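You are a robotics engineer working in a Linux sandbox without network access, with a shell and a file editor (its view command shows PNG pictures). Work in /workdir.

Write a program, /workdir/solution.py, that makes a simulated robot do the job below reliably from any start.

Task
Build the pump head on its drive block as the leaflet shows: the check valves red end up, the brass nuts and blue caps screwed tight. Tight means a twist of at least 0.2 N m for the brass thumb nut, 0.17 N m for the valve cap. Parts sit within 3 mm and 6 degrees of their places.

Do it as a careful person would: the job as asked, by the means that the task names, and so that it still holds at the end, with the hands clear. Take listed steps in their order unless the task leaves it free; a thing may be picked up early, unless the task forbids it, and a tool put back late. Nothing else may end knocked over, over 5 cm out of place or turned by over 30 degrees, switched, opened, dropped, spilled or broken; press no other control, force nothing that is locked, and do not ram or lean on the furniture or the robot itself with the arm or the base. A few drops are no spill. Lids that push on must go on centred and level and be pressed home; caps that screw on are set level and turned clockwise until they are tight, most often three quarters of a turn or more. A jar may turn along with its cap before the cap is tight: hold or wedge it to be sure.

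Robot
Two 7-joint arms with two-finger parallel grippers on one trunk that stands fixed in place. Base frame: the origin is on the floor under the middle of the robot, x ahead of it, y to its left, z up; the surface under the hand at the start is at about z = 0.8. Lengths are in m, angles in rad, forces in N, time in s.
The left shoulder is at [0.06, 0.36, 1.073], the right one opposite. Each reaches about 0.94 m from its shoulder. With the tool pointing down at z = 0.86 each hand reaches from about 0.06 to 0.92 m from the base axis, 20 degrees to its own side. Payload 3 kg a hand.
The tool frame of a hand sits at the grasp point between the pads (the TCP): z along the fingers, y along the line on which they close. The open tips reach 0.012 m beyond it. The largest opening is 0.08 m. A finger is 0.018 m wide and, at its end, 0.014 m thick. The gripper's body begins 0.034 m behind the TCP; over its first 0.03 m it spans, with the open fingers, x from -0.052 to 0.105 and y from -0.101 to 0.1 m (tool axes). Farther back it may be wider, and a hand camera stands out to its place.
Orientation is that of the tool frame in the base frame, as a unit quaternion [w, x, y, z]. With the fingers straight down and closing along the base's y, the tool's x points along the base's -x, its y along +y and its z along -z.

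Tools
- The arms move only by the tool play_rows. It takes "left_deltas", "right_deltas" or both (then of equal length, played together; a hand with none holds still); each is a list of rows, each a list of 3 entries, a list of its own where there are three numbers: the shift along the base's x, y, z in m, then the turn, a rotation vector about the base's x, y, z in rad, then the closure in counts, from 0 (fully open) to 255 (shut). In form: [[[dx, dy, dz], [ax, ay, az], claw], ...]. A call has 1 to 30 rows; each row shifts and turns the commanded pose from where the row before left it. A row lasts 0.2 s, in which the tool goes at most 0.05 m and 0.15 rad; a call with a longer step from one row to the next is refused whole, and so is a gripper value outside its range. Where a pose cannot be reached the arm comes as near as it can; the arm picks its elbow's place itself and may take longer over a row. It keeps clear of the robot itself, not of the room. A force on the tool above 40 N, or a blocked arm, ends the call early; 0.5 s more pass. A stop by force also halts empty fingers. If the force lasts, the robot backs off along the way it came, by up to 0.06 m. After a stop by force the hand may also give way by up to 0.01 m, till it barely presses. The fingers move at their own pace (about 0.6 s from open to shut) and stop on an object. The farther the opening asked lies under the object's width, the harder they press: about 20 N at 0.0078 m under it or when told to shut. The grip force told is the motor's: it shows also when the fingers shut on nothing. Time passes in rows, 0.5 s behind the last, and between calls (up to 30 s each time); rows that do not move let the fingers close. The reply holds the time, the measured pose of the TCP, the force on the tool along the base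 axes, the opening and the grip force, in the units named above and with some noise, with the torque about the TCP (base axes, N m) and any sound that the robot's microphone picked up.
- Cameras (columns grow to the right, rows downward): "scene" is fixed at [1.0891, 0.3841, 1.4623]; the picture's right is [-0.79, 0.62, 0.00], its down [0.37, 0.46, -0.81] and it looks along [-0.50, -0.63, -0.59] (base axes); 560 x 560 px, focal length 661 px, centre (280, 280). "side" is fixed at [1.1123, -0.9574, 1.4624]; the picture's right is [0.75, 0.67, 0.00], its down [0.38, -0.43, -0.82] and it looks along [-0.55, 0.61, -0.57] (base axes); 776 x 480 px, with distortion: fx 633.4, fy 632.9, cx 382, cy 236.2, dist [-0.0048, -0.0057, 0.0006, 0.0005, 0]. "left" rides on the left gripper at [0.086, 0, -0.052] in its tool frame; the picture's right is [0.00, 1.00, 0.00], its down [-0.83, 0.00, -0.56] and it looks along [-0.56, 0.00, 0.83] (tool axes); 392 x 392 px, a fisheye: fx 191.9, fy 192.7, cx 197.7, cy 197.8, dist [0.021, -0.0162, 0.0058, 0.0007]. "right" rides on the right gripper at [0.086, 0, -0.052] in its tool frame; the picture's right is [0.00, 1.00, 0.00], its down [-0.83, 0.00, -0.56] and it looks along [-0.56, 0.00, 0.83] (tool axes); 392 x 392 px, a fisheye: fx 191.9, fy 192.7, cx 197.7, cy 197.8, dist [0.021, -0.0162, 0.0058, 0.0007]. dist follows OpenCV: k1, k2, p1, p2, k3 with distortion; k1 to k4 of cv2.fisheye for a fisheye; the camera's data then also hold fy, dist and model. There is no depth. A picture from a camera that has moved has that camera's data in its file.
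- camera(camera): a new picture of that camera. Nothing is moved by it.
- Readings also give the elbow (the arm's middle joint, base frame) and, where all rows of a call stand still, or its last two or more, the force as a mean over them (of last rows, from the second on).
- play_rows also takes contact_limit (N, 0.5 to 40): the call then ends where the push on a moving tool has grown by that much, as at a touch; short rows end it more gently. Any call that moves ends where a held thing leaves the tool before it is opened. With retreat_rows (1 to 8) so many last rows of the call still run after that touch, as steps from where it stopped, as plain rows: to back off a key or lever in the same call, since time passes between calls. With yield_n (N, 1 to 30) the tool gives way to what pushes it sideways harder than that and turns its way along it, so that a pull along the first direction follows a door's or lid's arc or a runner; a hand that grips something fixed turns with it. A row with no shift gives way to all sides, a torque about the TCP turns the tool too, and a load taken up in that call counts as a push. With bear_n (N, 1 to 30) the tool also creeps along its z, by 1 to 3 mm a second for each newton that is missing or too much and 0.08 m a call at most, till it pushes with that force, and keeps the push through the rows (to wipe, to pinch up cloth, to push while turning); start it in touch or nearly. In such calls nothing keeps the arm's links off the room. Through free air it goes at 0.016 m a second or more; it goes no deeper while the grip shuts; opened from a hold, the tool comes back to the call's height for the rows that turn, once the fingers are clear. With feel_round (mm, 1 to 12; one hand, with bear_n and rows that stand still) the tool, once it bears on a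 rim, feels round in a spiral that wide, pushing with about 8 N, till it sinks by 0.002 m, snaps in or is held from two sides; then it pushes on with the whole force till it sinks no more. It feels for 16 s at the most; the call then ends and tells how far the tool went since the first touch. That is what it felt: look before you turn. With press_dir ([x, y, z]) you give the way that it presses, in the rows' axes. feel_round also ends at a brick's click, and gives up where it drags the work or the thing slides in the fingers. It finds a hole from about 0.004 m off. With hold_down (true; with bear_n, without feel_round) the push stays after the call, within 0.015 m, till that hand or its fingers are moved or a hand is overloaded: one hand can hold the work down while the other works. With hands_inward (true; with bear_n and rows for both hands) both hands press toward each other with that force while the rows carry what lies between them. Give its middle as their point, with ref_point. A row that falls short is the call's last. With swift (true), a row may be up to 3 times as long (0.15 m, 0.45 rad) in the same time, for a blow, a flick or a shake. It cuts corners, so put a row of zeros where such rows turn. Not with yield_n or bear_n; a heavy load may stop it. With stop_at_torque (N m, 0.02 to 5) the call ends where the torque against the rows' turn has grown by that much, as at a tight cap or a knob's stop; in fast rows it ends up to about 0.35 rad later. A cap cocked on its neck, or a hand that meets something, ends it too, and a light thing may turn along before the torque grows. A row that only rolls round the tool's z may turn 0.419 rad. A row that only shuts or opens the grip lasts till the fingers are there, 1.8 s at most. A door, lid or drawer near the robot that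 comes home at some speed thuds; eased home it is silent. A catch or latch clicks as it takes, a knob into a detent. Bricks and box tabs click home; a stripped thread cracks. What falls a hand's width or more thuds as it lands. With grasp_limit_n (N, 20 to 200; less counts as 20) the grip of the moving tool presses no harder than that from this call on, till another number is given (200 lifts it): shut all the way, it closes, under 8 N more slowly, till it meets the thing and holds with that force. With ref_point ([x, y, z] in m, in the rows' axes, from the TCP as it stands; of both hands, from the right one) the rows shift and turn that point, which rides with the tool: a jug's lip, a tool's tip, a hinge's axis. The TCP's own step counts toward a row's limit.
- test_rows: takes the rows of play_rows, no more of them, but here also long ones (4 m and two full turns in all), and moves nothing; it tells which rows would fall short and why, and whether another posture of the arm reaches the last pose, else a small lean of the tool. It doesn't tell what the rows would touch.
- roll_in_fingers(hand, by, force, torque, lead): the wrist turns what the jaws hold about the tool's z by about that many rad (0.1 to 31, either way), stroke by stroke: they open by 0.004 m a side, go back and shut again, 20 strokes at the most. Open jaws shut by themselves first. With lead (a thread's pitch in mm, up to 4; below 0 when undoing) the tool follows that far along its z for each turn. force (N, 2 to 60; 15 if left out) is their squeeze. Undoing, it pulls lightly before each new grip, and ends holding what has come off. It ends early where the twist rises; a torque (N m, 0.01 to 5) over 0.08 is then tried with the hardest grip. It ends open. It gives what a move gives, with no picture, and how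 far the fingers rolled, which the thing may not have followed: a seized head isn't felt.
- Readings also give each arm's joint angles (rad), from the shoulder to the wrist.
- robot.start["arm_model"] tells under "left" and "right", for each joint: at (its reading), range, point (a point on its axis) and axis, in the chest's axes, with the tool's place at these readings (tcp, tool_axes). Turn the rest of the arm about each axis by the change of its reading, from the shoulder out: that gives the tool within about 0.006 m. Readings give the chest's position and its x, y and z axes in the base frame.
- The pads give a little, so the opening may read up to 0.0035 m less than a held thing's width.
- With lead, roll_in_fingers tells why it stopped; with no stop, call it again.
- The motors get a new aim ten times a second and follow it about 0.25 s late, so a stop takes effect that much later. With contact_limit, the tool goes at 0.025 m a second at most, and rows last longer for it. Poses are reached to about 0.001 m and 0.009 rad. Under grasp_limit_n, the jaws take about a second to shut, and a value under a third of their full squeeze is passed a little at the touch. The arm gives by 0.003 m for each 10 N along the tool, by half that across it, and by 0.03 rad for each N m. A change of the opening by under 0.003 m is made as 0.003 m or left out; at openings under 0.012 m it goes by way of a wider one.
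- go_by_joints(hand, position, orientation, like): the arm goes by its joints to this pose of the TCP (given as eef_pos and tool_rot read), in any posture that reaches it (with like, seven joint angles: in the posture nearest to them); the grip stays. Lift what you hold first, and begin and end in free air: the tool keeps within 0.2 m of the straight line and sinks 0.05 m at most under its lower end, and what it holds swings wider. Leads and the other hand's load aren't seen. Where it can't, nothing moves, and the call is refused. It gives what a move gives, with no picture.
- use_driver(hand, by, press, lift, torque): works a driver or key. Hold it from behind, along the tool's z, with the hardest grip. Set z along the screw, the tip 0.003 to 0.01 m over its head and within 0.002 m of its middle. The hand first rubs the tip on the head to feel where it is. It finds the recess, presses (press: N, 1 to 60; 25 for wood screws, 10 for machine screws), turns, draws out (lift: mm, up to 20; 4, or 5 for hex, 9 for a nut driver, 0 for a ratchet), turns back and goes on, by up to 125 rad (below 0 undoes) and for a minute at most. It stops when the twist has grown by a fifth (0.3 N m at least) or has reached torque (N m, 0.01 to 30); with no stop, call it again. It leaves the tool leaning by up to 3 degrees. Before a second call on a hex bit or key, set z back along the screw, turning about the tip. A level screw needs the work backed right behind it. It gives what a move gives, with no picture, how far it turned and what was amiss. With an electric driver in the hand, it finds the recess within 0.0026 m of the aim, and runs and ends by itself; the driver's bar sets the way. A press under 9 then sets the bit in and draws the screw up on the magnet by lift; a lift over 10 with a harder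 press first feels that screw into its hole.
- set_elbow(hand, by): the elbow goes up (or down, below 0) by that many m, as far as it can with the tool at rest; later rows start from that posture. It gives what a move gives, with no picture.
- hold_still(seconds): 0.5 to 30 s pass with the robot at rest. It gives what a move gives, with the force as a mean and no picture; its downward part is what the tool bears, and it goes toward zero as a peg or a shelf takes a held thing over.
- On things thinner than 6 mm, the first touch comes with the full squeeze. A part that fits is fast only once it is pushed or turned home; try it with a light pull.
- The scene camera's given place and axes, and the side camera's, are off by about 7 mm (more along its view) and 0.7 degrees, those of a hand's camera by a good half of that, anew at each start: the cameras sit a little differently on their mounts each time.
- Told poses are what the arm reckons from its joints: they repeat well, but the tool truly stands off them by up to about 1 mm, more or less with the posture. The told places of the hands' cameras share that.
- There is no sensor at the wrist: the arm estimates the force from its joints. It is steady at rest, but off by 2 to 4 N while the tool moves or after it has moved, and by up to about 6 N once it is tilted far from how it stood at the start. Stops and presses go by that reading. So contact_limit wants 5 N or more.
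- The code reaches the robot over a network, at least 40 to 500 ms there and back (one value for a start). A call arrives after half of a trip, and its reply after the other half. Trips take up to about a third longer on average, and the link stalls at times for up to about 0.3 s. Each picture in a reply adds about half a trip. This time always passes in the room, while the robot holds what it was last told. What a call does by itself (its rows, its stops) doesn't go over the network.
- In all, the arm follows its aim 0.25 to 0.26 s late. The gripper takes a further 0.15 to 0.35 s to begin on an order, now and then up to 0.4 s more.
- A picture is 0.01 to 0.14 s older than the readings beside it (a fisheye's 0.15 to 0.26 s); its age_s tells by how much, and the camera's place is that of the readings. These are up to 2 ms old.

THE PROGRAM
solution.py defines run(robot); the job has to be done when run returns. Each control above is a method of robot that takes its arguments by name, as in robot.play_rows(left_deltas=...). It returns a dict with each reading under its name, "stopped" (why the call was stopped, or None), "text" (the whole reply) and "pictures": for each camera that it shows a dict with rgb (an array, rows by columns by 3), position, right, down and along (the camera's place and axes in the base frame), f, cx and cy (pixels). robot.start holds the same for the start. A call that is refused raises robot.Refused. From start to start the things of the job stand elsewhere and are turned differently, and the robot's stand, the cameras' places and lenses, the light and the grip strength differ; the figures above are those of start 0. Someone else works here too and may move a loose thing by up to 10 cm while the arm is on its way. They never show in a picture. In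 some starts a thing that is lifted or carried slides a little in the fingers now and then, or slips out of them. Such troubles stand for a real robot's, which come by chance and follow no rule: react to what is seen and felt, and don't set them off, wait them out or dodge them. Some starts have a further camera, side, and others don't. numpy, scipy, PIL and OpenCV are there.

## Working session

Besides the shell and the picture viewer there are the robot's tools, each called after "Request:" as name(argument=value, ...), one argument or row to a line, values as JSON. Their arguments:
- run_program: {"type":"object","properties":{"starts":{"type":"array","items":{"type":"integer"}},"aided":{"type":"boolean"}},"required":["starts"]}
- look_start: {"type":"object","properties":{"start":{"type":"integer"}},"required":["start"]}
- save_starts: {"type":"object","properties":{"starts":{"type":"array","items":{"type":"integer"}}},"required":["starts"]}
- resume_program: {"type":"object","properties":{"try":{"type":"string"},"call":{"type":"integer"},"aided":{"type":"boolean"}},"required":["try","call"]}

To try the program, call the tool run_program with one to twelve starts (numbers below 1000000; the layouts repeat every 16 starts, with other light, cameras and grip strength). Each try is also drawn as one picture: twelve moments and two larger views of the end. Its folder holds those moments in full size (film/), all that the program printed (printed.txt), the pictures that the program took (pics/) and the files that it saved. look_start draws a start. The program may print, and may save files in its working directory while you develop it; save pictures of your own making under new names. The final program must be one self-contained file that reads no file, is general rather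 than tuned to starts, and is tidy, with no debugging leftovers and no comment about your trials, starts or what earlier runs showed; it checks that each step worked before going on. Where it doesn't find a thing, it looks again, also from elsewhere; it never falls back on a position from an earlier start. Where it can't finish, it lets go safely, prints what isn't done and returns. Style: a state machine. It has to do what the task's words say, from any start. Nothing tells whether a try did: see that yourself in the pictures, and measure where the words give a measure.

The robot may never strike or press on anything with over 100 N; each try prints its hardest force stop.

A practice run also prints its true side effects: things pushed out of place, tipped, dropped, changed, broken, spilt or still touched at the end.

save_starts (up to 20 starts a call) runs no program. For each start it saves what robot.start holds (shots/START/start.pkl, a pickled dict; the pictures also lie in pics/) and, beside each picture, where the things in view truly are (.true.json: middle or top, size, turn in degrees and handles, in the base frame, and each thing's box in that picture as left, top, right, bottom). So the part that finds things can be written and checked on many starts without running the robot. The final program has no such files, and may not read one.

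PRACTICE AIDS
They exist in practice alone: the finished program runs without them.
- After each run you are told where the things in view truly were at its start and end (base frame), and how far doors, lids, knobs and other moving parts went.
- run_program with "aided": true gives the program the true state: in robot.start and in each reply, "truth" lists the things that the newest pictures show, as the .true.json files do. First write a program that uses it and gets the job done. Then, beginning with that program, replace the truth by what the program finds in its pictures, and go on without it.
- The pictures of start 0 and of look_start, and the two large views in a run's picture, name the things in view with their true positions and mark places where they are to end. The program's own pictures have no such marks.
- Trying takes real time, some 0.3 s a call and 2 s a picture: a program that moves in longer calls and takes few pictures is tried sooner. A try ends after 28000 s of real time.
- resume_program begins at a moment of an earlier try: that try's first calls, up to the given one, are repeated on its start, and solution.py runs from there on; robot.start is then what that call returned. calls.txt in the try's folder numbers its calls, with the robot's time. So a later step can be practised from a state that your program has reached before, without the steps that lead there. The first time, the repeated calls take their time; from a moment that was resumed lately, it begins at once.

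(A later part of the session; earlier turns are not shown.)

```bash
cd /workdir; cat src/00_head.py src/10_shapes.py src/20_view.py
```

```text
"""Builds the pump head on its drive block, in the order of the leaflet.

The hand cameras find the parts by their colours and outlines, and are calibrated on the
drive block.  A state machine then takes each part through the same stages: locate it, bring
it within easy reach if need be, pick it, fit it, and check the result.
Lengths are in metres, angles in radians, poses are 4 x 4 matrices in the base frame.
"""
import copy
import itertools
import math
from collections import namedtuple

import cv2
import numpy as np
from scipy.spatial import KDTree
from scipy.spatial.transform import Rotation

BENCH = 0.8
UP = np.array([0.0, 0.0, 1.0])


class Trouble(Exception):
    """A step did not go as planned."""


# ---------------------------------------------------------------------------- geometry

def frame(shift=(0, 0, 0), turn=(0, 0, 0)):
    pose = np.eye(4)
    pose[:3, :3] = Rotation.from_rotvec(turn).as_matrix()
    pose[:3, 3] = shift
    return pose


def upright(x, y, z, yaw=0.0):
    return frame((x, y, z), (0, 0, yaw))


def inverse(pose):
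    return np.linalg.inv(pose)


def apply(pose, points):
    return np.asarray(points) @ pose[:3, :3].T + pose[:3, 3]


def nudged(pose, shift=(0, 0, 0), turn=(0, 0, 0), about=None):
    """The pose turned about a point (its own origin if none) and shifted, in base axes."""
    about = pose[:3, 3] if about is None else about
    return frame(about + np.asarray(shift), turn) @ frame(-about) @ pose


def turn_between(a, b):
    return Rotation.from_matrix(b[:3, :3] @ a[:3, :3].T).as_rotvec()


def yaw_of(pose):
    return math.atan2(pose[1, 0], pose[0, 0])


def tilt_of(pose):
    return math.acos(min(1.0, max(-1.0, pose[2, 2])))


def wrap(angle):
    return (angle + math.pi) % math.tau - math.pi


def norm(vectors):
    return np.linalg.norm(vectors, axis=-1)


def unit(vectors):
    return vectors / (norm(vectors)[..., None] + 1e-12)


def grid_of(*axes):
    return np.array(list(itertools.product(*axes)))


def bearing(start, end):
    return math.atan2(end[1] - start[1], end[0] - start[0])


def heading(angle):
    return np.stack([np.cos(angle), np.sin(angle), np.zeros_like(angle, dtype=float)], -1)


# ---------------------------------------------------------------------------- shapes

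def ring(radius, z, pitch):
    """Points on a circle, with their tangents and outward normals."""
    count = max(12, round(math.tau * radius / pitch))
    out = heading(np.arange(count) * math.tau / count)
    return radius * out + z * UP, np.cross(UP, out), out


def segment(a, b, out, pitch):
    """Points on a line, with their tangents and outward normals."""
    count = max(2, round(norm(b - a) / pitch))
    along = (np.arange(count)[:, None] + 0.5) / count
    return a + along * (b - a), np.tile(unit(b - a), (count, 1)), np.tile(out, (count, 1))


def slab(start, step, low, high):
    """Where start + t * step enters and leaves the interval from low to high."""
    step = np.where(np.abs(step) < 1e-9, 1e-9, step)
    a, b = (low - start) / step, (high - start) / step
    return np.minimum(a, b), np.maximum(a, b)


class Box:
    """A box on the z axis of its place.  `edges` names the outlines that show well."""
    dark = False

    def __init__(self, length, width, z0, z1, edges="", place=None, pitch=0.004):
        self.low = np.array([-length / 2, -width / 2, z0])
        self.high = np.array([length / 2, width / 2, z1])
        self.edges, self.pitch = edges.split(), pitch
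        self.place = np.eye(4) if place is None else place

    def outline(self, eye):
        for name, z in (("top", self.high[2]), ("foot", self.low[2])):
            if name not in self.edges:
                continue
            for out in heading(np.arange(4) * math.pi / 2):
                along = np.cross(UP, out)
                middle = out * self.high + z * UP
                half = along * (abs(along @ self.high) - 0.005)
                yield segment(middle - half, middle + half, out, self.pitch)

    def hides(self, points, eye, grown):
        enter, leave = slab(points, eye - points, self.low - grown, self.high + grown)
        return np.maximum(enter.max(1), 0) < np.minimum(leave.min(1), 1)

    def cloud(self):
        counts = np.ceil((self.high - self.low) / (2 * self.pitch)).astype(int) + 1
        grid = grid_of(*map(np.linspace, self.low, self.high, counts))
        return grid[(np.isclose(grid, self.low) | np.isclose(grid, self.high)).any(1)]


class Rod:
    """A cylinder along the z axis of its place."""
    dark = False

    def __init__(self, x, radius, z0, z1, edges="", turn=(0, 0, 0), z=0.0):
        self.radius, self.z0, self.z1, self.edges = radius, z0, z1, edges.split()
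        self.place = frame((x, 0, z), turn)

    def outline(self, eye):
        if "top" in self.edges:
            yield ring(self.radius, self.z1, 0.002)
        if "foot" in self.edges:
            yield ring(self.radius, self.z0, 0.002)
        away = math.hypot(eye[0], eye[1])
        if "side" in self.edges and away > 2 * self.radius:
            for sign in (-1, 1):
                out = heading(math.atan2(eye[1], eye[0]) + sign * math.acos(self.radius / away))
                foot = out * self.radius
                yield segment(foot + self.z0 * UP, foot + self.z1 * UP, out, 0.003)

    def hides(self, points, eye, grown):
        step = eye - points
        enter, leave = slab(points[:, 2], step[:, 2], self.z0 - grown, self.z1 + grown)
        a = (step[:, :2] ** 2).sum(1) + 1e-12
        b = (step[:, :2] * points[:, :2]).sum(1) / a
        root = b * b - ((points[:, :2] ** 2).sum(1) - (self.radius + grown) ** 2) / a
        half = np.sqrt(np.maximum(root, 0))
        enter = np.maximum(np.maximum(enter, -b - half), 0)
        return (root > 0) & (enter < np.minimum(np.minimum(leave, half - b), 1))

    def cloud(self):
        levels = np.linspace(self.z0, self.z1, math.ceil((self.z1 - self.z0) / 0.008) + 1)
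        return np.vstack([ring(self.radius, z, 0.005)[0] for z in levels])


class Hole:
    """The dark mouth of a bore in a face that looks up (or down)."""
    dark = True

    def __init__(self, x, radius, z, facing=1):
        self.radius, self.facing, self.place = radius, facing, frame((x, 0, z))

    def outline(self, eye):
        if self.facing * unit(eye)[2] > 0.35:
            yield ring(self.radius, 0.0, 0.0015)


class Shape:
    """A kind of thing: its solids and holes, and the colour of its `painted` solids."""

    def __init__(self, name, solids, holes=(), colour=None, painted=None, is_round=False):
        self.name, self.solids, self.holes = name, list(solids), list(holes)
        self.colour, self.is_round = colour, is_round
        self.painted = self.solids if painted is None else self.solids[:painted]
        self.cloud = np.vstack([apply(s.place, s.cloud()) for s in self.solids])
        self.low, self.high = self.cloud.min(0), self.cloud.max(0)
        self.middle = (self.low + self.high) / 2
        self.radius = norm(self.cloud - self.middle).max()
        self.height = self.high[2]

    def hides(self, points, eye, grown, solids=None):
        hidden = np.zeros(len(points), bool)
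        for solid in self.solids if solids is None else solids:
            into = inverse(solid.place)
            hidden |= solid.hides(apply(into, points), apply(into, eye), grown)
        return hidden

    def outline(self, eye):
        """Edge points seen from `eye`, their tangents and normals, and which rim a hole."""
        found = []
        for piece in self.solids + self.holes:
            turn = piece.place[:3, :3].T
            for points, along, out in piece.outline(apply(inverse(piece.place), eye)):
                found.append((apply(piece.place, points), along @ turn, out @ turn,
                              np.full(len(points), piece.dark)))
        columns = [np.concatenate(column) for column in zip(*found)]
        shown = ~self.hides(columns[0], eye, -0.0003)
        return [column[shown] for column in columns]


BORE_X, STUD_X = 0.025, 0.068
BOTH = (-1, 1)
BLOCK = Shape(
    "drive block",
    [Box(0.2, 0.11, 0, 0.012, "top"), Box(0.16, 0.046, 0.012, 0.05, "top")]
    + [Rod(s * STUD_X, 0.0029, 0.05, 0.105, "side") for s in BOTH],
    [Hole(s * BORE_X, 0.0077, 0.05) for s in BOTH], "green", 1)
PISTON = Shape(
    "piston",
    [Rod(0, 0.0069, 0, 0.038, "top side"), Rod(0, 0.0025, 0.038, 0.066, "top side")],
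    is_round=True)
PLATE = Shape(
    "wash plate", [Box(0.156, 0.032, 0, 0.018, "top")],
    [Hole(s * x, r, 0.018) for s in BOTH for x, r in ((STUD_X, 0.0034), (BORE_X, 0.003))], "tan")
SEAL = Shape(
    "piston seal", [Rod(0, 0.0069, 0, 0.0088, "top foot side")], [Hole(0, 0.0028, 0.0088)],
    "orange", is_round=True)
HEAD = Shape(
    "pump head",
    [Box(0.156, 0.032, 0, 0.028, "top")]
    + [Rod(s * BORE_X, 0.0079, 0.028, 0.042, "top side") for s in BOTH],
    [Hole(s * x, r, z) for s in BOTH
     for x, r, z in ((STUD_X, 0.0034, 0.028), (BORE_X, 0.0053, 0.0417))])
NUT = Shape(
    "brass thumb nut", [Rod(0, 0.0128, 0.005, 0.017, "top side"), Rod(0, 0.008, 0, 0.005)],
    [Hole(0, 0.0033, 0.017)], "brass", is_round=True)
VALVE = Shape(
    "check valve",
    [Rod(0, 0.0049, 0.016, 0.024, "top foot side"), Rod(0, 0.0049, 0, 0.016, "side")],
    colour="red", painted=1, is_round=True)
CAP = Shape(
    "valve cap", [Rod(0, 0.0113, 0, 0.026, "top foot side")], [Hole(0, 0.0031, 0.0255)],
    "blue", is_round=True)
LINK = Shape(
    "link capillary",
    [Rod(s * BORE_X, 0.0065, 0.008, 0.024, "top foot side") for s in BOTH]
    + [Rod(s * BORE_X, 0.0027, 0, 0.008) for s in BOTH]
    + [Rod(s * BORE_X, 0.0015, 0.024, 0.04) for s in BOTH]
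    + [Rod(0, 0.0015, -0.019, 0.019, "side", (0, math.pi / 2, 0), 0.0452)],
    colour="tan", painted=2)
PISTON_HOLDER = Shape(
    "piston holder", [Box(0.189, 0.04, 0, 0.02, "top")],
    [Hole(x, 0.0033, 0.02) for x in (0.025, 0.075)], "white")
VALVE_HOLDER = Shape(
    "valve holder", [Box(0.075, 0.036, 0, 0.015, "top")],
    [Hole(s * 0.02, 0.0056, 0.015) for s in BOTH], "white")
LEAFLET = Shape(
    "leaflet",
    [Box(0.42, 0.298, -0.002, 0, "top", frame((0, -0.0215, 0.1345), (math.pi / 3, 0, 0)), 0.008),
     Box(0.42, 0.19, 0, 0.003, "top", pitch=0.01),
     Box(0.26, 0.08, 0, 0.15, "", frame((0, 0.04, 0)), 0.01)],
    colour="white", painted=1)


class Thing:
    """One thing on the bench, in a hand or on the block."""

    def __init__(self, shape, pose):
        self.shape, self.pose = shape, pose
        self.fitted = self.tight = False

    @property
    def middle(self):
        return apply(self.pose, self.shape.middle)

    def cloud(self):
        return apply(self.pose, self.shape.cloud)

    def hides(self, points, eye, grown=0.0005):
        sight = unit(points - eye)
        if norm(np.cross(sight, self.middle - eye)).min(initial=1.0) > self.shape.radius:
            return np.zeros(len(points), bool)
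        into = inverse(self.pose)
        return self.shape.hides(apply(into, points), apply(into, eye), grown)


# ---------------------------------------------------------------------------- pictures

CAMERA_AT = np.array([0.0865, 0.0, -0.052])
CAMERA_SLANT = 0.597


def finger_boxes(opening):
    """The fingers in the tool frame, as (low corner, high corner)."""
    boxes = []
    for sign in BOTH:
        for wide, inner, outer, z0, z1 in ((0.0092, 0, 0.014, -0.012, 0.012),
                                           (0.0115, 0.003, 0.021, -0.018, -0.008),
                                           (0.0115, 0.003, 0.028, -0.034, -0.018)):
            y0, y1 = sorted(sign * (opening / 2 + y) for y in (inner, outer))
            boxes.append((np.array([-wide, y0, z0]), np.array([wide, y1, z1])))
    return boxes


PALM = (np.array([-0.032, -0.102, -0.1]), np.array([0.032, 0.102, -0.034]))
PALM_SPOTS = np.array([(0.028, y, z) for y in np.linspace(-0.012, 0.012, 9) for z in (-0.052, -0.058)])
# The hue of each paint and its latitude, in degrees, and the chroma from which it counts.
PAINTS = {"red": (2, 8, 22), "orange": (18, 7, 30), "brass": (43, 7, 35), "tan": (37, 9, 14),
          "green": (107, 25, 6), "blue": (-136, 20, 22)}


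def sample(image, pixels, order=cv2.INTER_LINEAR):
    """The image's values at any array of pixel places."""
    flat = pixels.reshape(-1, 2).astype(np.float32)
    padded = np.zeros((max(1, math.ceil(len(flat) / 512)) * 512, 2), np.float32)
    padded[:len(flat)] = flat
    values = cv2.remap(image, padded.reshape(-1, 512, 2), None, order,
                       borderMode=cv2.BORDER_REPLICATE)
    values = values.reshape(len(padded), -1)[:len(flat)]
    return values.reshape(pixels.shape[:-1] + image.shape[2:])


class Mount:
    """How a hand camera truly sits, against its told place: shift and turn in its own axes."""

    def __init__(self):
        self.error = np.zeros(6)
        self.pose = np.eye(4)
        self.told, self.count = np.eye(4), 0

    def note(self, told):
        """Averages the camera's told place in the tool frame, for the readings are noisy."""
        self.count += 1
        self.told = nudged(self.told, (told - self.told)[:3, 3] / self.count,
                           turn_between(self.told, told) / self.count)

    def correct(self, step):
        self.error = self.error + step
        self.pose = frame(self.error[:3], self.error[3:])


class View:
    """A picture of a hand camera, with the hand's state when it was taken."""

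    def __init__(self, picture, mount, tool, opening):
        left, _, right = np.linalg.svd(np.array([picture[k] for k in ("right", "down", "along")]).T)
        self.told = frame(picture["position"])
        self.told[:3, :3] = left @ right
        mount.note(inverse(tool) @ self.told)
        self.mount, self.tool, self.opening = mount, self.told @ inverse(mount.told), opening
        self.focal = np.array([picture["f"], picture["fy"]])
        self.centre = np.array([picture["cx"], picture["cy"]])
        self.lens = np.append(np.asarray(picture["dist"])[3::-1], 1.0)
        self.rgb = np.asarray(picture["rgb"])[..., :3].astype(np.float32)
        white = np.median(sample(self.rgb, self.project(apply(self.tool, PALM_SPOTS))), 0) + 1
        self.brightness = white.mean()
        self.rgb *= (self.brightness / white).astype(np.float32)
        smooth = cv2.GaussianBlur(self.rgb, (0, 0), 0.6)
        self.slopes = [cv2.Scharr(smooth, -1, *way, scale=1 / 32) for way in ((1, 0), (0, 1))]
        self.maps = {}

    @property
    def pose(self):
        return self.told @ self.mount.pose

    @property
    def eye(self):
        return self.pose[:3, 3]

    def in_hand(self):
        """The same view with the tool frame for its world."""
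        view = copy.copy(self)
        view.told, view.tool = inverse(self.tool) @ self.told, np.eye(4)
        return view

    def project(self, points):
        local = apply(inverse(self.pose), points)
        aside = np.hypot(local[..., 0], local[..., 1]) + 1e-12
        angle = np.arctan2(aside, local[..., 2])
        scale = angle * np.polyval(self.lens, angle * angle) / aside
        return local[..., :2] * scale[..., None] * self.focal + self.centre

    def shows(self, points, margin=3.0):
        """Which points lie in the picture and are not behind the hand."""
        pixels = self.project(points)
        last = np.array(self.rgb.shape[1::-1]) - 1 - margin
        shown = ((pixels > margin) & (pixels < last)).all(1)
        shown &= norm((pixels - self.centre) / self.focal) < 1.04 - margin / self.focal[0]
        into = inverse(self.tool)
        local, eye = apply(into, points[shown]), apply(into, self.eye)
        free = np.ones(len(local), bool)
        for low, high in finger_boxes(self.opening + 0.002) + [PALM]:
            enter, leave = slab(local, eye - local, low - 0.001, high + 0.001)
            free &= np.maximum(enter.max(1), 0) >= np.minimum(leave.min(1), 1)
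        shown[shown] = free
        return shown

    def map(self, kind):
        """The picture's likeness to a paint or, for "edges", the products of its slopes."""
        if kind not in self.maps:
            red, green, blue = cv2.split(self.rgb)
            if kind == "edges":
                gx, gy = self.slopes
                values = cv2.merge([(a * b).sum(-1) for a, b in ((gx, gx), (gx, gy), (gy, gy))])
            elif kind == "white":
                light = cv2.morphologyEx(green, cv2.MORPH_CLOSE, np.ones((5, 5)))
                values = np.clip((light / self.brightness - 0.45) / 0.25, 0, 1)
            else:
                hue, latitude, least = PAINTS[kind]
                chroma = red - (green + blue) / 2 + 0.866j * (green - blue)
                off = np.angle(chroma * np.exp(-1j * math.radians(hue)), deg=True) / latitude
                power = np.abs(chroma) ** 2
                values = np.exp(-0.5 * off ** 2) * power / (power + least ** 2)
            self.maps[kind] = cv2.GaussianBlur(values.astype(np.float32), (0, 0), 0.7)
        return self.maps[kind]

    def edge_choices(self, pixels, normals, dark, reach):
        """Edges across each normal, within `reach` pixels: their offsets and their merits."""
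        steps = np.arange(-math.ceil(2 * reach) - 1, math.ceil(2 * reach) + 2) / 2
        places = pixels[:, None] + steps[:, None] * normals[:, None]
        gx, gy = (sample(slope, places, cv2.INTER_CUBIC) for slope in self.slopes)
        nx, ny = normals[:, 0, None, None], normals[:, 1, None, None]
        across = gx * nx + gy * ny
        strength = norm(across)
        before, here, after = strength[:, :-2], strength[:, 1:-1], strength[:, 2:]
        peak = (here > before) & (here >= after)
        peak &= ~dark[:, None] | (across.sum(-1)[:, 1:-1] > 0)
        offsets = steps[1:-1] + peak * 0.25 * (after - before) / np.maximum(
            2 * here - before - after, 1e-6)
        clean = np.maximum(here - 1.2 * norm(gx * ny - gy * nx)[:, 1:-1] - 2.0, 0)
        return offsets, peak * clean / (clean + 8.0)


# ---------------------------------------------------------------------------- fitting outlines

ON_BENCH = np.array([0.01, 0.01, 0.0004, 0.002, 0.002, 0.2])
MOUNT_SPREAD = np.array([0.004] * 3 + [0.007] * 3)
ARM_SPREAD = np.array([0.0002] * 3 + [0.0007] * 3)
PIXEL_NOISE = 0.6


def in_sight(points, view, blockers, owner):
    """Which points of a thing show in a view, with no other thing before them."""
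    shown = view.shows(points)
    for other in blockers:
        if other is not owner:
            shown &= ~other.hides(points, view.eye)
    return shown


class Match:
    """A thing's outline in one view, with the picture's edges near it."""

    def __init__(self, thing, view, blockers, reach):
        eye = view.eye
        points, along, out, dark = thing.shape.outline(apply(inverse(thing.pose), eye))
        points = apply(thing.pose, points)
        shown = in_sight(points, view, blockers, thing)
        points, self.dark, turn = points[shown], dark[shown], thing.pose[:3, :3].T
        self.pixels = view.project(points)
        slope = (view.project(points[:, None] + 1e-5 * np.eye(3)) - self.pixels[:, None]) / 1e-5
        tangent = np.einsum("ni,nij->nj", along[shown] @ turn, slope)
        normals = unit(tangent[:, ::-1] * [1, -1])
        gain = np.einsum("nij,nj->ni", slope, normals)
        sign = np.where((gain * (out[shown] @ turn)).sum(1) < 0, -1.0, 1.0)[:, None]
        normals, gain = normals * sign, gain * sign
        self.offsets, self.merits = view.edge_choices(self.pixels, normals, self.dark, reach)
        self.by_thing = np.hstack([gain, np.cross(points - thing.middle, gain)])
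        axes = view.pose[:3, :3]
        self.by_camera = -np.hstack([gain @ axes, np.cross(points - eye, gain) @ axes])

    def pull(self, moved, blur):
        """Where the edges draw each point, once it has moved so far, and how firmly."""
        near = self.merits * np.exp(-0.5 * ((self.offsets - moved[:, None]) / blur) ** 2)
        total = near.sum(1) + 1e-9
        return (near * self.offsets).sum(1) / total, total / (total + 0.15)


def fit(things, views, spread=ON_BENCH, reach=5.0, blockers=(), calibrate=False, axes=None):
    """Moves the things till their outlines lie on the edges in the views.

    `spread` tells how far each may plausibly shift and turn, along `axes` (the base's if none).
    With `calibrate` the cameras' mounts are corrected along with them.
    """
    axes = np.kron(np.eye(2), np.eye(3) if axes is None else axes)
    mounts = list(dict.fromkeys(view.mount for view in views)) if calibrate else []
    owners = list(things) + mounts + (list(views) if len(views) > 1 else [])
    slot = {owner: np.arange(6) + 6 * i for i, owner in enumerate(owners)}
    stiffness = np.diag(np.tile(ARM_SPREAD ** -2.0, len(owners)))
    so_far = np.zeros(6 * len(owners))
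    for thing in things:
        stiffness[np.ix_(slot[thing], slot[thing])] = axes @ np.diag(spread ** -2.0) @ axes.T
    for mount in mounts:
        stiffness[slot[mount], slot[mount]] = MOUNT_SPREAD ** -2.0
        so_far[slot[mount]] = mount.error
    for span in (reach, max(2.5, reach / 2), 2.0):
        terms = []
        for thing, view in itertools.product(things, views):
            match = Match(thing, view, blockers, span)
            cameras = [owner for owner in (view.mount, view) if owner in slot]
            terms.append((match, np.concatenate([slot[o] for o in [thing] + cameras]),
                          np.hstack([match.by_thing] + [match.by_camera] * len(cameras))))
        step = np.zeros(len(so_far))
        for blur in np.geomspace(0.6 * span, 0.7, 7):
            normal, force = stiffness.copy(), -stiffness @ so_far
            for match, columns, rows in terms:
                target, weight = match.pull(rows @ step[columns], blur)
                weighted = rows.T * weight / PIXEL_NOISE ** 2
                normal[np.ix_(columns, columns)] += weighted @ rows
                force[columns] += weighted @ target
            step = np.linalg.solve(normal, force)
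        for thing in things:
            move = step[slot[thing]]
            thing.pose = nudged(thing.pose, move[:3], move[3:], thing.middle)
        for mount in mounts:
            mount.correct(step[slot[mount]])
        for owner in list(things) + mounts:
            so_far[slot[owner]] += step[slot[owner]]


def support(thing, views, blockers=()):
    """The share of the thing's outline that lies on edges in the views (0 if it hardly shows)."""
    found = []
    for view in views:
        match = Match(thing, view, blockers, 2.0)
        found.append(match.pull(np.zeros(len(match.pixels)), 0.7)[1])
    found = np.concatenate(found) if found else []
    return float(np.mean(found)) if len(found) >= 8 else 0.0
```

```bash
cd /workdir; cat src/30_find.py src/35_scene.py
```

```text
# ---------------------------------------------------------------------------- finding things

CELL = 0.002
LEVEL = 0.006
WORK_AREA = (np.array([0.24, -0.8]), np.array([1.12, 0.8]))
Mark = namedtuple("Mark", "kind points weights")
Find = namedtuple("Find", "merit thing")


class Chart:
    """Maps of a patch of the bench from above, at any height, fused from several views."""
    MESH = 8

    def __init__(self, views, low, high, blockers=()):
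        self.views, self.low, self.blockers = views, low, blockers
        self.size = np.ceil((high - low) / CELL / self.MESH).astype(int)
        knots = np.moveaxis(np.indices(self.size), 0, -1) * self.MESH + (self.MESH - 1) / 2
        self.knots = low + knots * CELL
        self.layers = {}

    def sightings(self, height):
        """For each view: the window that it covers, the pixel of each cell there, and its weight."""
        points = np.dstack([self.knots, np.full(self.size, BENCH + height)]).reshape(-1, 3)
        for view in self.views:
            away = norm(points - view.eye)
            weight = (view.eye[2] - BENCH - height) / away ** 3 * view.shows(points) * (away < 0.62)
            for blocker in self.blockers:
                weight[blocker.hides(points, view.eye, 0.006)] = 0
            weight = np.maximum(weight, 0).reshape(self.size).astype(np.float32)
            x, y, wide, high = cv2.boundingRect((weight > 0).astype(np.uint8))
            if wide:
                window = np.s_[y:y + high, x:x + wide]
                pixels = view.project(points.reshape(*self.size, 3)[window]).astype(np.float32)
                yield (view, np.s_[y * self.MESH:(y + high) * self.MESH, x * self.MESH:(x + wide) * self.MESH],
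                       *(cv2.resize(a, None, fx=self.MESH, fy=self.MESH) for a in (pixels, weight[window])))

    def layer(self, kind, level):
        """The likeness to a paint, or the edges as complex numbers at twice their normal's angle."""
        if (kind, level) not in self.layers:
            total = np.zeros(self.size * self.MESH, np.complex64 if kind == "edges" else np.float32)
            weights = np.full(total.shape, 0.5, np.float32)
            for view, window, pixels, weight in self.sightings(level * LEVEL):
                values = cv2.remap(view.map(kind), pixels, None, cv2.INTER_LINEAR)
                if kind == "edges":
                    uu, uv, vv = cv2.split(values)
                    by_x, by_y = np.gradient(pixels, axis=(0, 1))
                    u, v = np.moveaxis(by_x + 1j * by_y, -1, 0)
                    field = uu * u * u + 2 * uv * u * v + vv * v * v
                    values = field / (np.abs(field) + 1e-6) * (uu + vv) / (uu + vv + 60)
                total[window] += weight * values
                weights[window] += weight
            self.layers[kind, level] = total / weights
        return self.layers[kind, level]

    def peaks(self, marks, turns, stride, count):
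        """The places and turns in which marks agree best with the maps, as (score, x, y, turn)."""
        border = math.ceil(max(norm(mark.points[:, :2]).max() for mark in marks) / CELL / stride)
        rows, columns = self.size * self.MESH // stride
        padded = {}

        def shifted(kind, point):
            key = kind, round(point[2] / LEVEL)
            if key not in padded:
                coarse = self.layer(*key)[:rows * stride, :columns * stride]
                padded[key] = np.pad(coarse.reshape(rows, stride, columns, stride).mean((1, 3)), border)
            i, j = np.rint(point[:2] / CELL / stride).astype(int) + border
            return padded[key][i:i + rows, j:j + columns]

        best, best_turn = np.zeros((2, rows, columns), np.float32)
        for turn in turns:
            score = np.zeros((rows, columns), np.float32)
            for kind, points, weights in marks:
                weights = np.conj(weights * np.exp(2j * turn)) if kind == "edges" else weights
                for point, weight in zip(apply(upright(0, 0, 0, turn), points), weights.tolist()):
                    score += (weight * shifted(kind, point)).real
            best_turn[score > best] = turn
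            best = np.maximum(best, score)
        tops = np.argwhere((best == cv2.dilate(best, np.ones((9, 9)))) & (best > 0.15))
        tops = sorted(tops, key=lambda top: -best[tuple(top)])[:count]
        return [(best[tuple(top)], *(self.low + (top * stride + (stride - 1) / 2) * CELL),
                 best_turn[tuple(top)]) for top in tops]


def thinned(points, most=60):
    return points[np.unique(np.linspace(0, len(points) - 1, most).astype(int))]


def edge_mark(shape, rest):
    """The level outlines of a shape in a resting pose, as they show from above."""
    points, along, _, _ = shape.outline(apply(inverse(rest), apply(rest, shape.middle) + UP))
    along = along @ rest[:3, :3].T
    kept = thinned(np.flatnonzero(np.abs(along[:, 2]) < 0.3), 90)
    return Mark("edges", apply(rest, points[kept]), -(along[kept] @ [1, 1j, 0]) ** 2 / len(kept))


def top_of(solids, pose):
    return max(apply(pose @ solid.place, solid.cloud())[:, 2].max() for solid in solids)


def paint_mark(shape, pose):
    """Points within the paint of a shape, as it shows from above, and points close around it."""
    if shape is LEAFLET:
        sheet = grid_of(np.linspace(-0.23, 0.23, 11), (-0.13, -0.1, -0.06, 0, 0.08), [0])
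        ahead = np.linspace((-0.19, -0.115, 0), (0.19, -0.115, 0), 9)
        local = np.vstack([apply(shape.painted[0].place, sheet), ahead])
        points, within = apply(pose, local), (np.abs(local[:, 0]) < 0.2) & (local[:, 2] > 0)
    else:
        top, middle = top_of(shape.painted, pose), apply(pose, shape.middle)
        steps = np.arange(-shape.radius - 0.008, shape.radius + 0.008, 0.0015)
        points = grid_of(middle[0] + steps, middle[1] + steps, [middle[2] - shape.radius])
        local, eye = apply(inverse(pose), points), apply(inverse(pose), middle + 100 * UP)
        within, close, about = (shape.hides(local, eye, grown, shape.painted)
                                for grown in (-0.001, 0.003, 0.006))
        covers = [solid for solid in shape.solids if top_of([solid], pose) > top + 0.02]
        within &= ~shape.hides(local, eye, 0.0, covers)
        kept = np.append(thinned(np.flatnonzero(within), 40),
                         thinned(np.flatnonzero(about & ~close), 30))
        points, within = points[kept], within[kept]
        points[:, 2] = top - 0.004
    return Mark(shape.colour, points, np.where(within, 1 / within.sum(), -0.7 / (~within).sum()))


def best_views(thing, views, blockers):
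    """The views that show a thing from nearest by."""
    points = thinned(thing.cloud(), 20)
    worth = {view: in_sight(points, view, blockers, thing).mean() / norm(thing.middle - view.eye)
             for view in views}
    best = sorted(views, key=worth.get, reverse=True)[:8 if thing.shape is LEAFLET else 4]
    return [view for view in best if worth[view] > 0]


def paint_share(thing, views, blockers):
    """How well a thing's place in the views has its colour, against its surroundings."""
    kind, points, signs = paint_mark(thing.shape, thing.pose)
    total, weights = np.zeros(len(points)), np.full(len(points), 0.3)
    for view in views:
        weight = in_sight(points, view, blockers, thing) / norm(points - view.eye) ** 2
        total += weight * sample(view.map(kind), view.project(points))
        weights += weight
    return max(0.0, total / weights @ signs)


def rating(thing, views, blockers):
    """From 0 to 1, how well the views show a thing at its pose, by its outline and its colour."""
    edges = support(thing, views, blockers)
    if thing.shape.colour is None:
        return edges
    return (edges ** 2 * paint_share(thing, views, blockers)) ** (1 / 3)


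def try_guess(shape, pose, views, blockers, spread=ON_BENCH, reach=4.0):
    """Refines a guess at a thing's pose on the views, and rates it."""
    thing = Thing(shape, pose)
    views = best_views(thing, views, blockers)
    if not views:
        return Find(0.0, thing)
    fit([thing], views, spread, reach, blockers)
    return Find(rating(thing, views, blockers), thing)


def spot(shape, chart, count, rest=np.eye(4), reach=4.0):
    """The likeliest places of a shape that rests on the bench, each refined and rated."""
    marks = [edge_mark(shape, rest)] + ([paint_mark(shape, rest)] if shape.colour else [])
    extent = norm(marks[0].points[:, :2]).max()
    stride = 1 + int(extent / 0.06)
    standing = abs(rest[2, 2]) > 0.9
    circle = math.pi if standing and shape is not LEAFLET else math.tau
    steps = 1 if standing and shape.is_round else math.ceil(circle * extent / (1.5 * stride * CELL))
    finds = []
    for score, x, y, turn in chart.peaks(marks, np.arange(steps) * circle / steps, stride, count):
        merit, thing = try_guess(shape, upright(x, y, BENCH, turn) @ rest, chart.views,
                                 chart.blockers, reach=reach)
        finds.append(Find((merit ** 3 * score / len(marks)) ** 0.25, thing))
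    return finds


def ranked(finds):
    return sorted(finds, key=lambda find: -find.merit)

# ---------------------------------------------------------------------------- what is known

STOCK = {PISTON_HOLDER: 1, VALVE_HOLDER: 1, PLATE: 1, HEAD: 1, CAP: 2, NUT: 2, LINK: 1, SEAL: 2,
         VALVE: 2, PISTON: 2}
POCKETS = {PISTON: (PISTON_HOLDER, (-0.075, -0.03, 0.03, 0.075)),
           VALVE: (VALVE_HOLDER, (-0.02, 0.02))}
POCKET_FLOOR = 0.006
CLOSE_UP = np.array([0.003, 0.003, 0.001, 0.002, 0.002, 0.05])
SEEN = 0.42  # the rating from which a thing counts as seen
NOTHING = np.zeros((0, 3))


def overlap(a, b):
    """Whether the middle of one thing lies over the other."""
    return any(box_gap(apply(inverse(two.pose), np.append(one.middle[:2], two.middle[2])),
                       two.shape.low, two.shape.high) < 0.004 for one, two in ((a, b), (b, a)))


def around(point, distance):
    return point[:2] - distance, point[:2] + distance


def find_leaflet(views, area):
    finds = ranked(Find(support(thing, best_views(thing, views, [])), thing)
                   for _, thing in spot(LEAFLET, Chart(views, *area), 5, reach=10))
    note("leaflet", finds)
    if not finds or finds[0].merit < 0.55:
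        raise Trouble("the leaflet is not to be seen")
    return finds[0].thing


class Scene:
    """The things that have been found, with their poses."""

    def __init__(self):
        self.things = []

    def all_of(self, shape):
        return [thing for thing in self.things if thing.shape is shape]

    @property
    def block(self):
        return self.all_of(BLOCK)[0]

    @property
    def leaflet(self):
        return self.all_of(LEAFLET)[0]

    def missing(self):
        return [shape for shape in STOCK if len(self.all_of(shape)) < STOCK[shape]]

    def others(self, *things):
        return [thing for thing in self.things if thing not in things]

    def cloud(self, *but):
        return np.vstack([NOTHING] + [thing.cloud() for thing in self.others(*but)])

    def move(self, thing, pose):
        """Notes a new pose.  The fitted parts go along with the block."""
        for part in self.things:
            if part.fitted and thing.shape is BLOCK:
                part.pose = pose @ inverse(thing.pose) @ part.pose
        thing.pose = pose

    def measure(self, thing, views, spread=CLOSE_UP):
        """Refines a thing's pose.  Tells whether the views show it there."""
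        merit, found = try_guess(thing.shape, thing.pose, views, self.others(thing), spread, 5.0)
        note("measure", thing, found, merit, views)
        if merit > SEEN:
            self.move(thing, found.pose)
        return merit > SEEN

    def calibrate(self, block, views):
        """Corrects the cameras' mounts on the block.  Tells whether the views then agree."""
        before = {view.mount: view.mount.error for view in views}
        trial = Thing(BLOCK, block.pose)
        for reach in (9, 4):
            fit([trial], views, reach=reach, blockers=self.others(block), calibrate=True)
        merit = rating(trial, views, self.others(block))
        note("calibrate", merit, trial, views)
        if merit > SEEN:
            self.move(block, trial.pose)
        else:
            for mount, error in before.items():
                mount.correct(error - mount.error)
        return merit > SEEN

    def find_landmarks(self, views):
        """Finds the block and the leaflet, and roughly calibrates the cameras."""
        self.things = []
        finds = ranked(spot(BLOCK, Chart(views, *WORK_AREA), 3, reach=8))
        block = next((thing for _, thing in finds if self.calibrate(thing, views)), None)
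        if block is None:
            raise Trouble("the drive block is not to be seen")
        self.things = [block, find_leaflet(views, WORK_AREA)]

    def follow_block(self, views):
        """Finds the block again, near where it was."""
        block = self.block
        finds = ranked(spot(BLOCK, Chart(views, *around(block.middle, 0.25)), 3, reach=6))
        note("block", finds)
        if finds and finds[0].merit > SEEN:
            pose = finds[0].thing.pose
            self.move(block, pose @ upright(0, 0, 0, math.pi * (pose[:3, 0] @ block.pose[:3, 0] < 0)))

    def check_stock(self, views, area, held=None):
        """Follows the block if it has been moved, and forgets loose things that are gone."""
        for thing in self.others(held, self.leaflet):
            within = (area[0] < thing.middle[:2]).all() and (thing.middle[:2] < area[1]).all()
            if thing.fitted or not within or not best_views(thing, views, self.things):
                continue
            if self.measure(thing, views):
                continue
            if thing.shape is BLOCK:
                self.follow_block(views)
            else:
                self.things.remove(thing)

    def in_pockets(self, shape, views):
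        holder, pockets = POCKETS.get(shape, (None, ()))
        return [try_guess(shape, thing.pose @ frame((x, 0, POCKET_FLOOR)), views, self.things, CLOSE_UP)
                for thing, x in itertools.product(self.all_of(holder), pockets)]

    def take_stock(self, views, area):
        """Looks in the views for what is missing, the larger things first."""
        chart = Chart(views, *area, [self.block, self.leaflet])
        for shape in self.missing():
            finds = [find for find in spot(shape, chart, STOCK[shape] + 5)
                     if not any(overlap(find.thing, thing) for thing in self.things)]
            finds = ranked(finds + self.in_pockets(shape, views))
            note("stock", shape, finds)
            for merit, found in finds:
                known = self.all_of(shape)
                if merit > SEEN and len(known) < STOCK[shape] and not any(
                        overlap(found, thing) for thing in known):
                    self.things.append(found)
```

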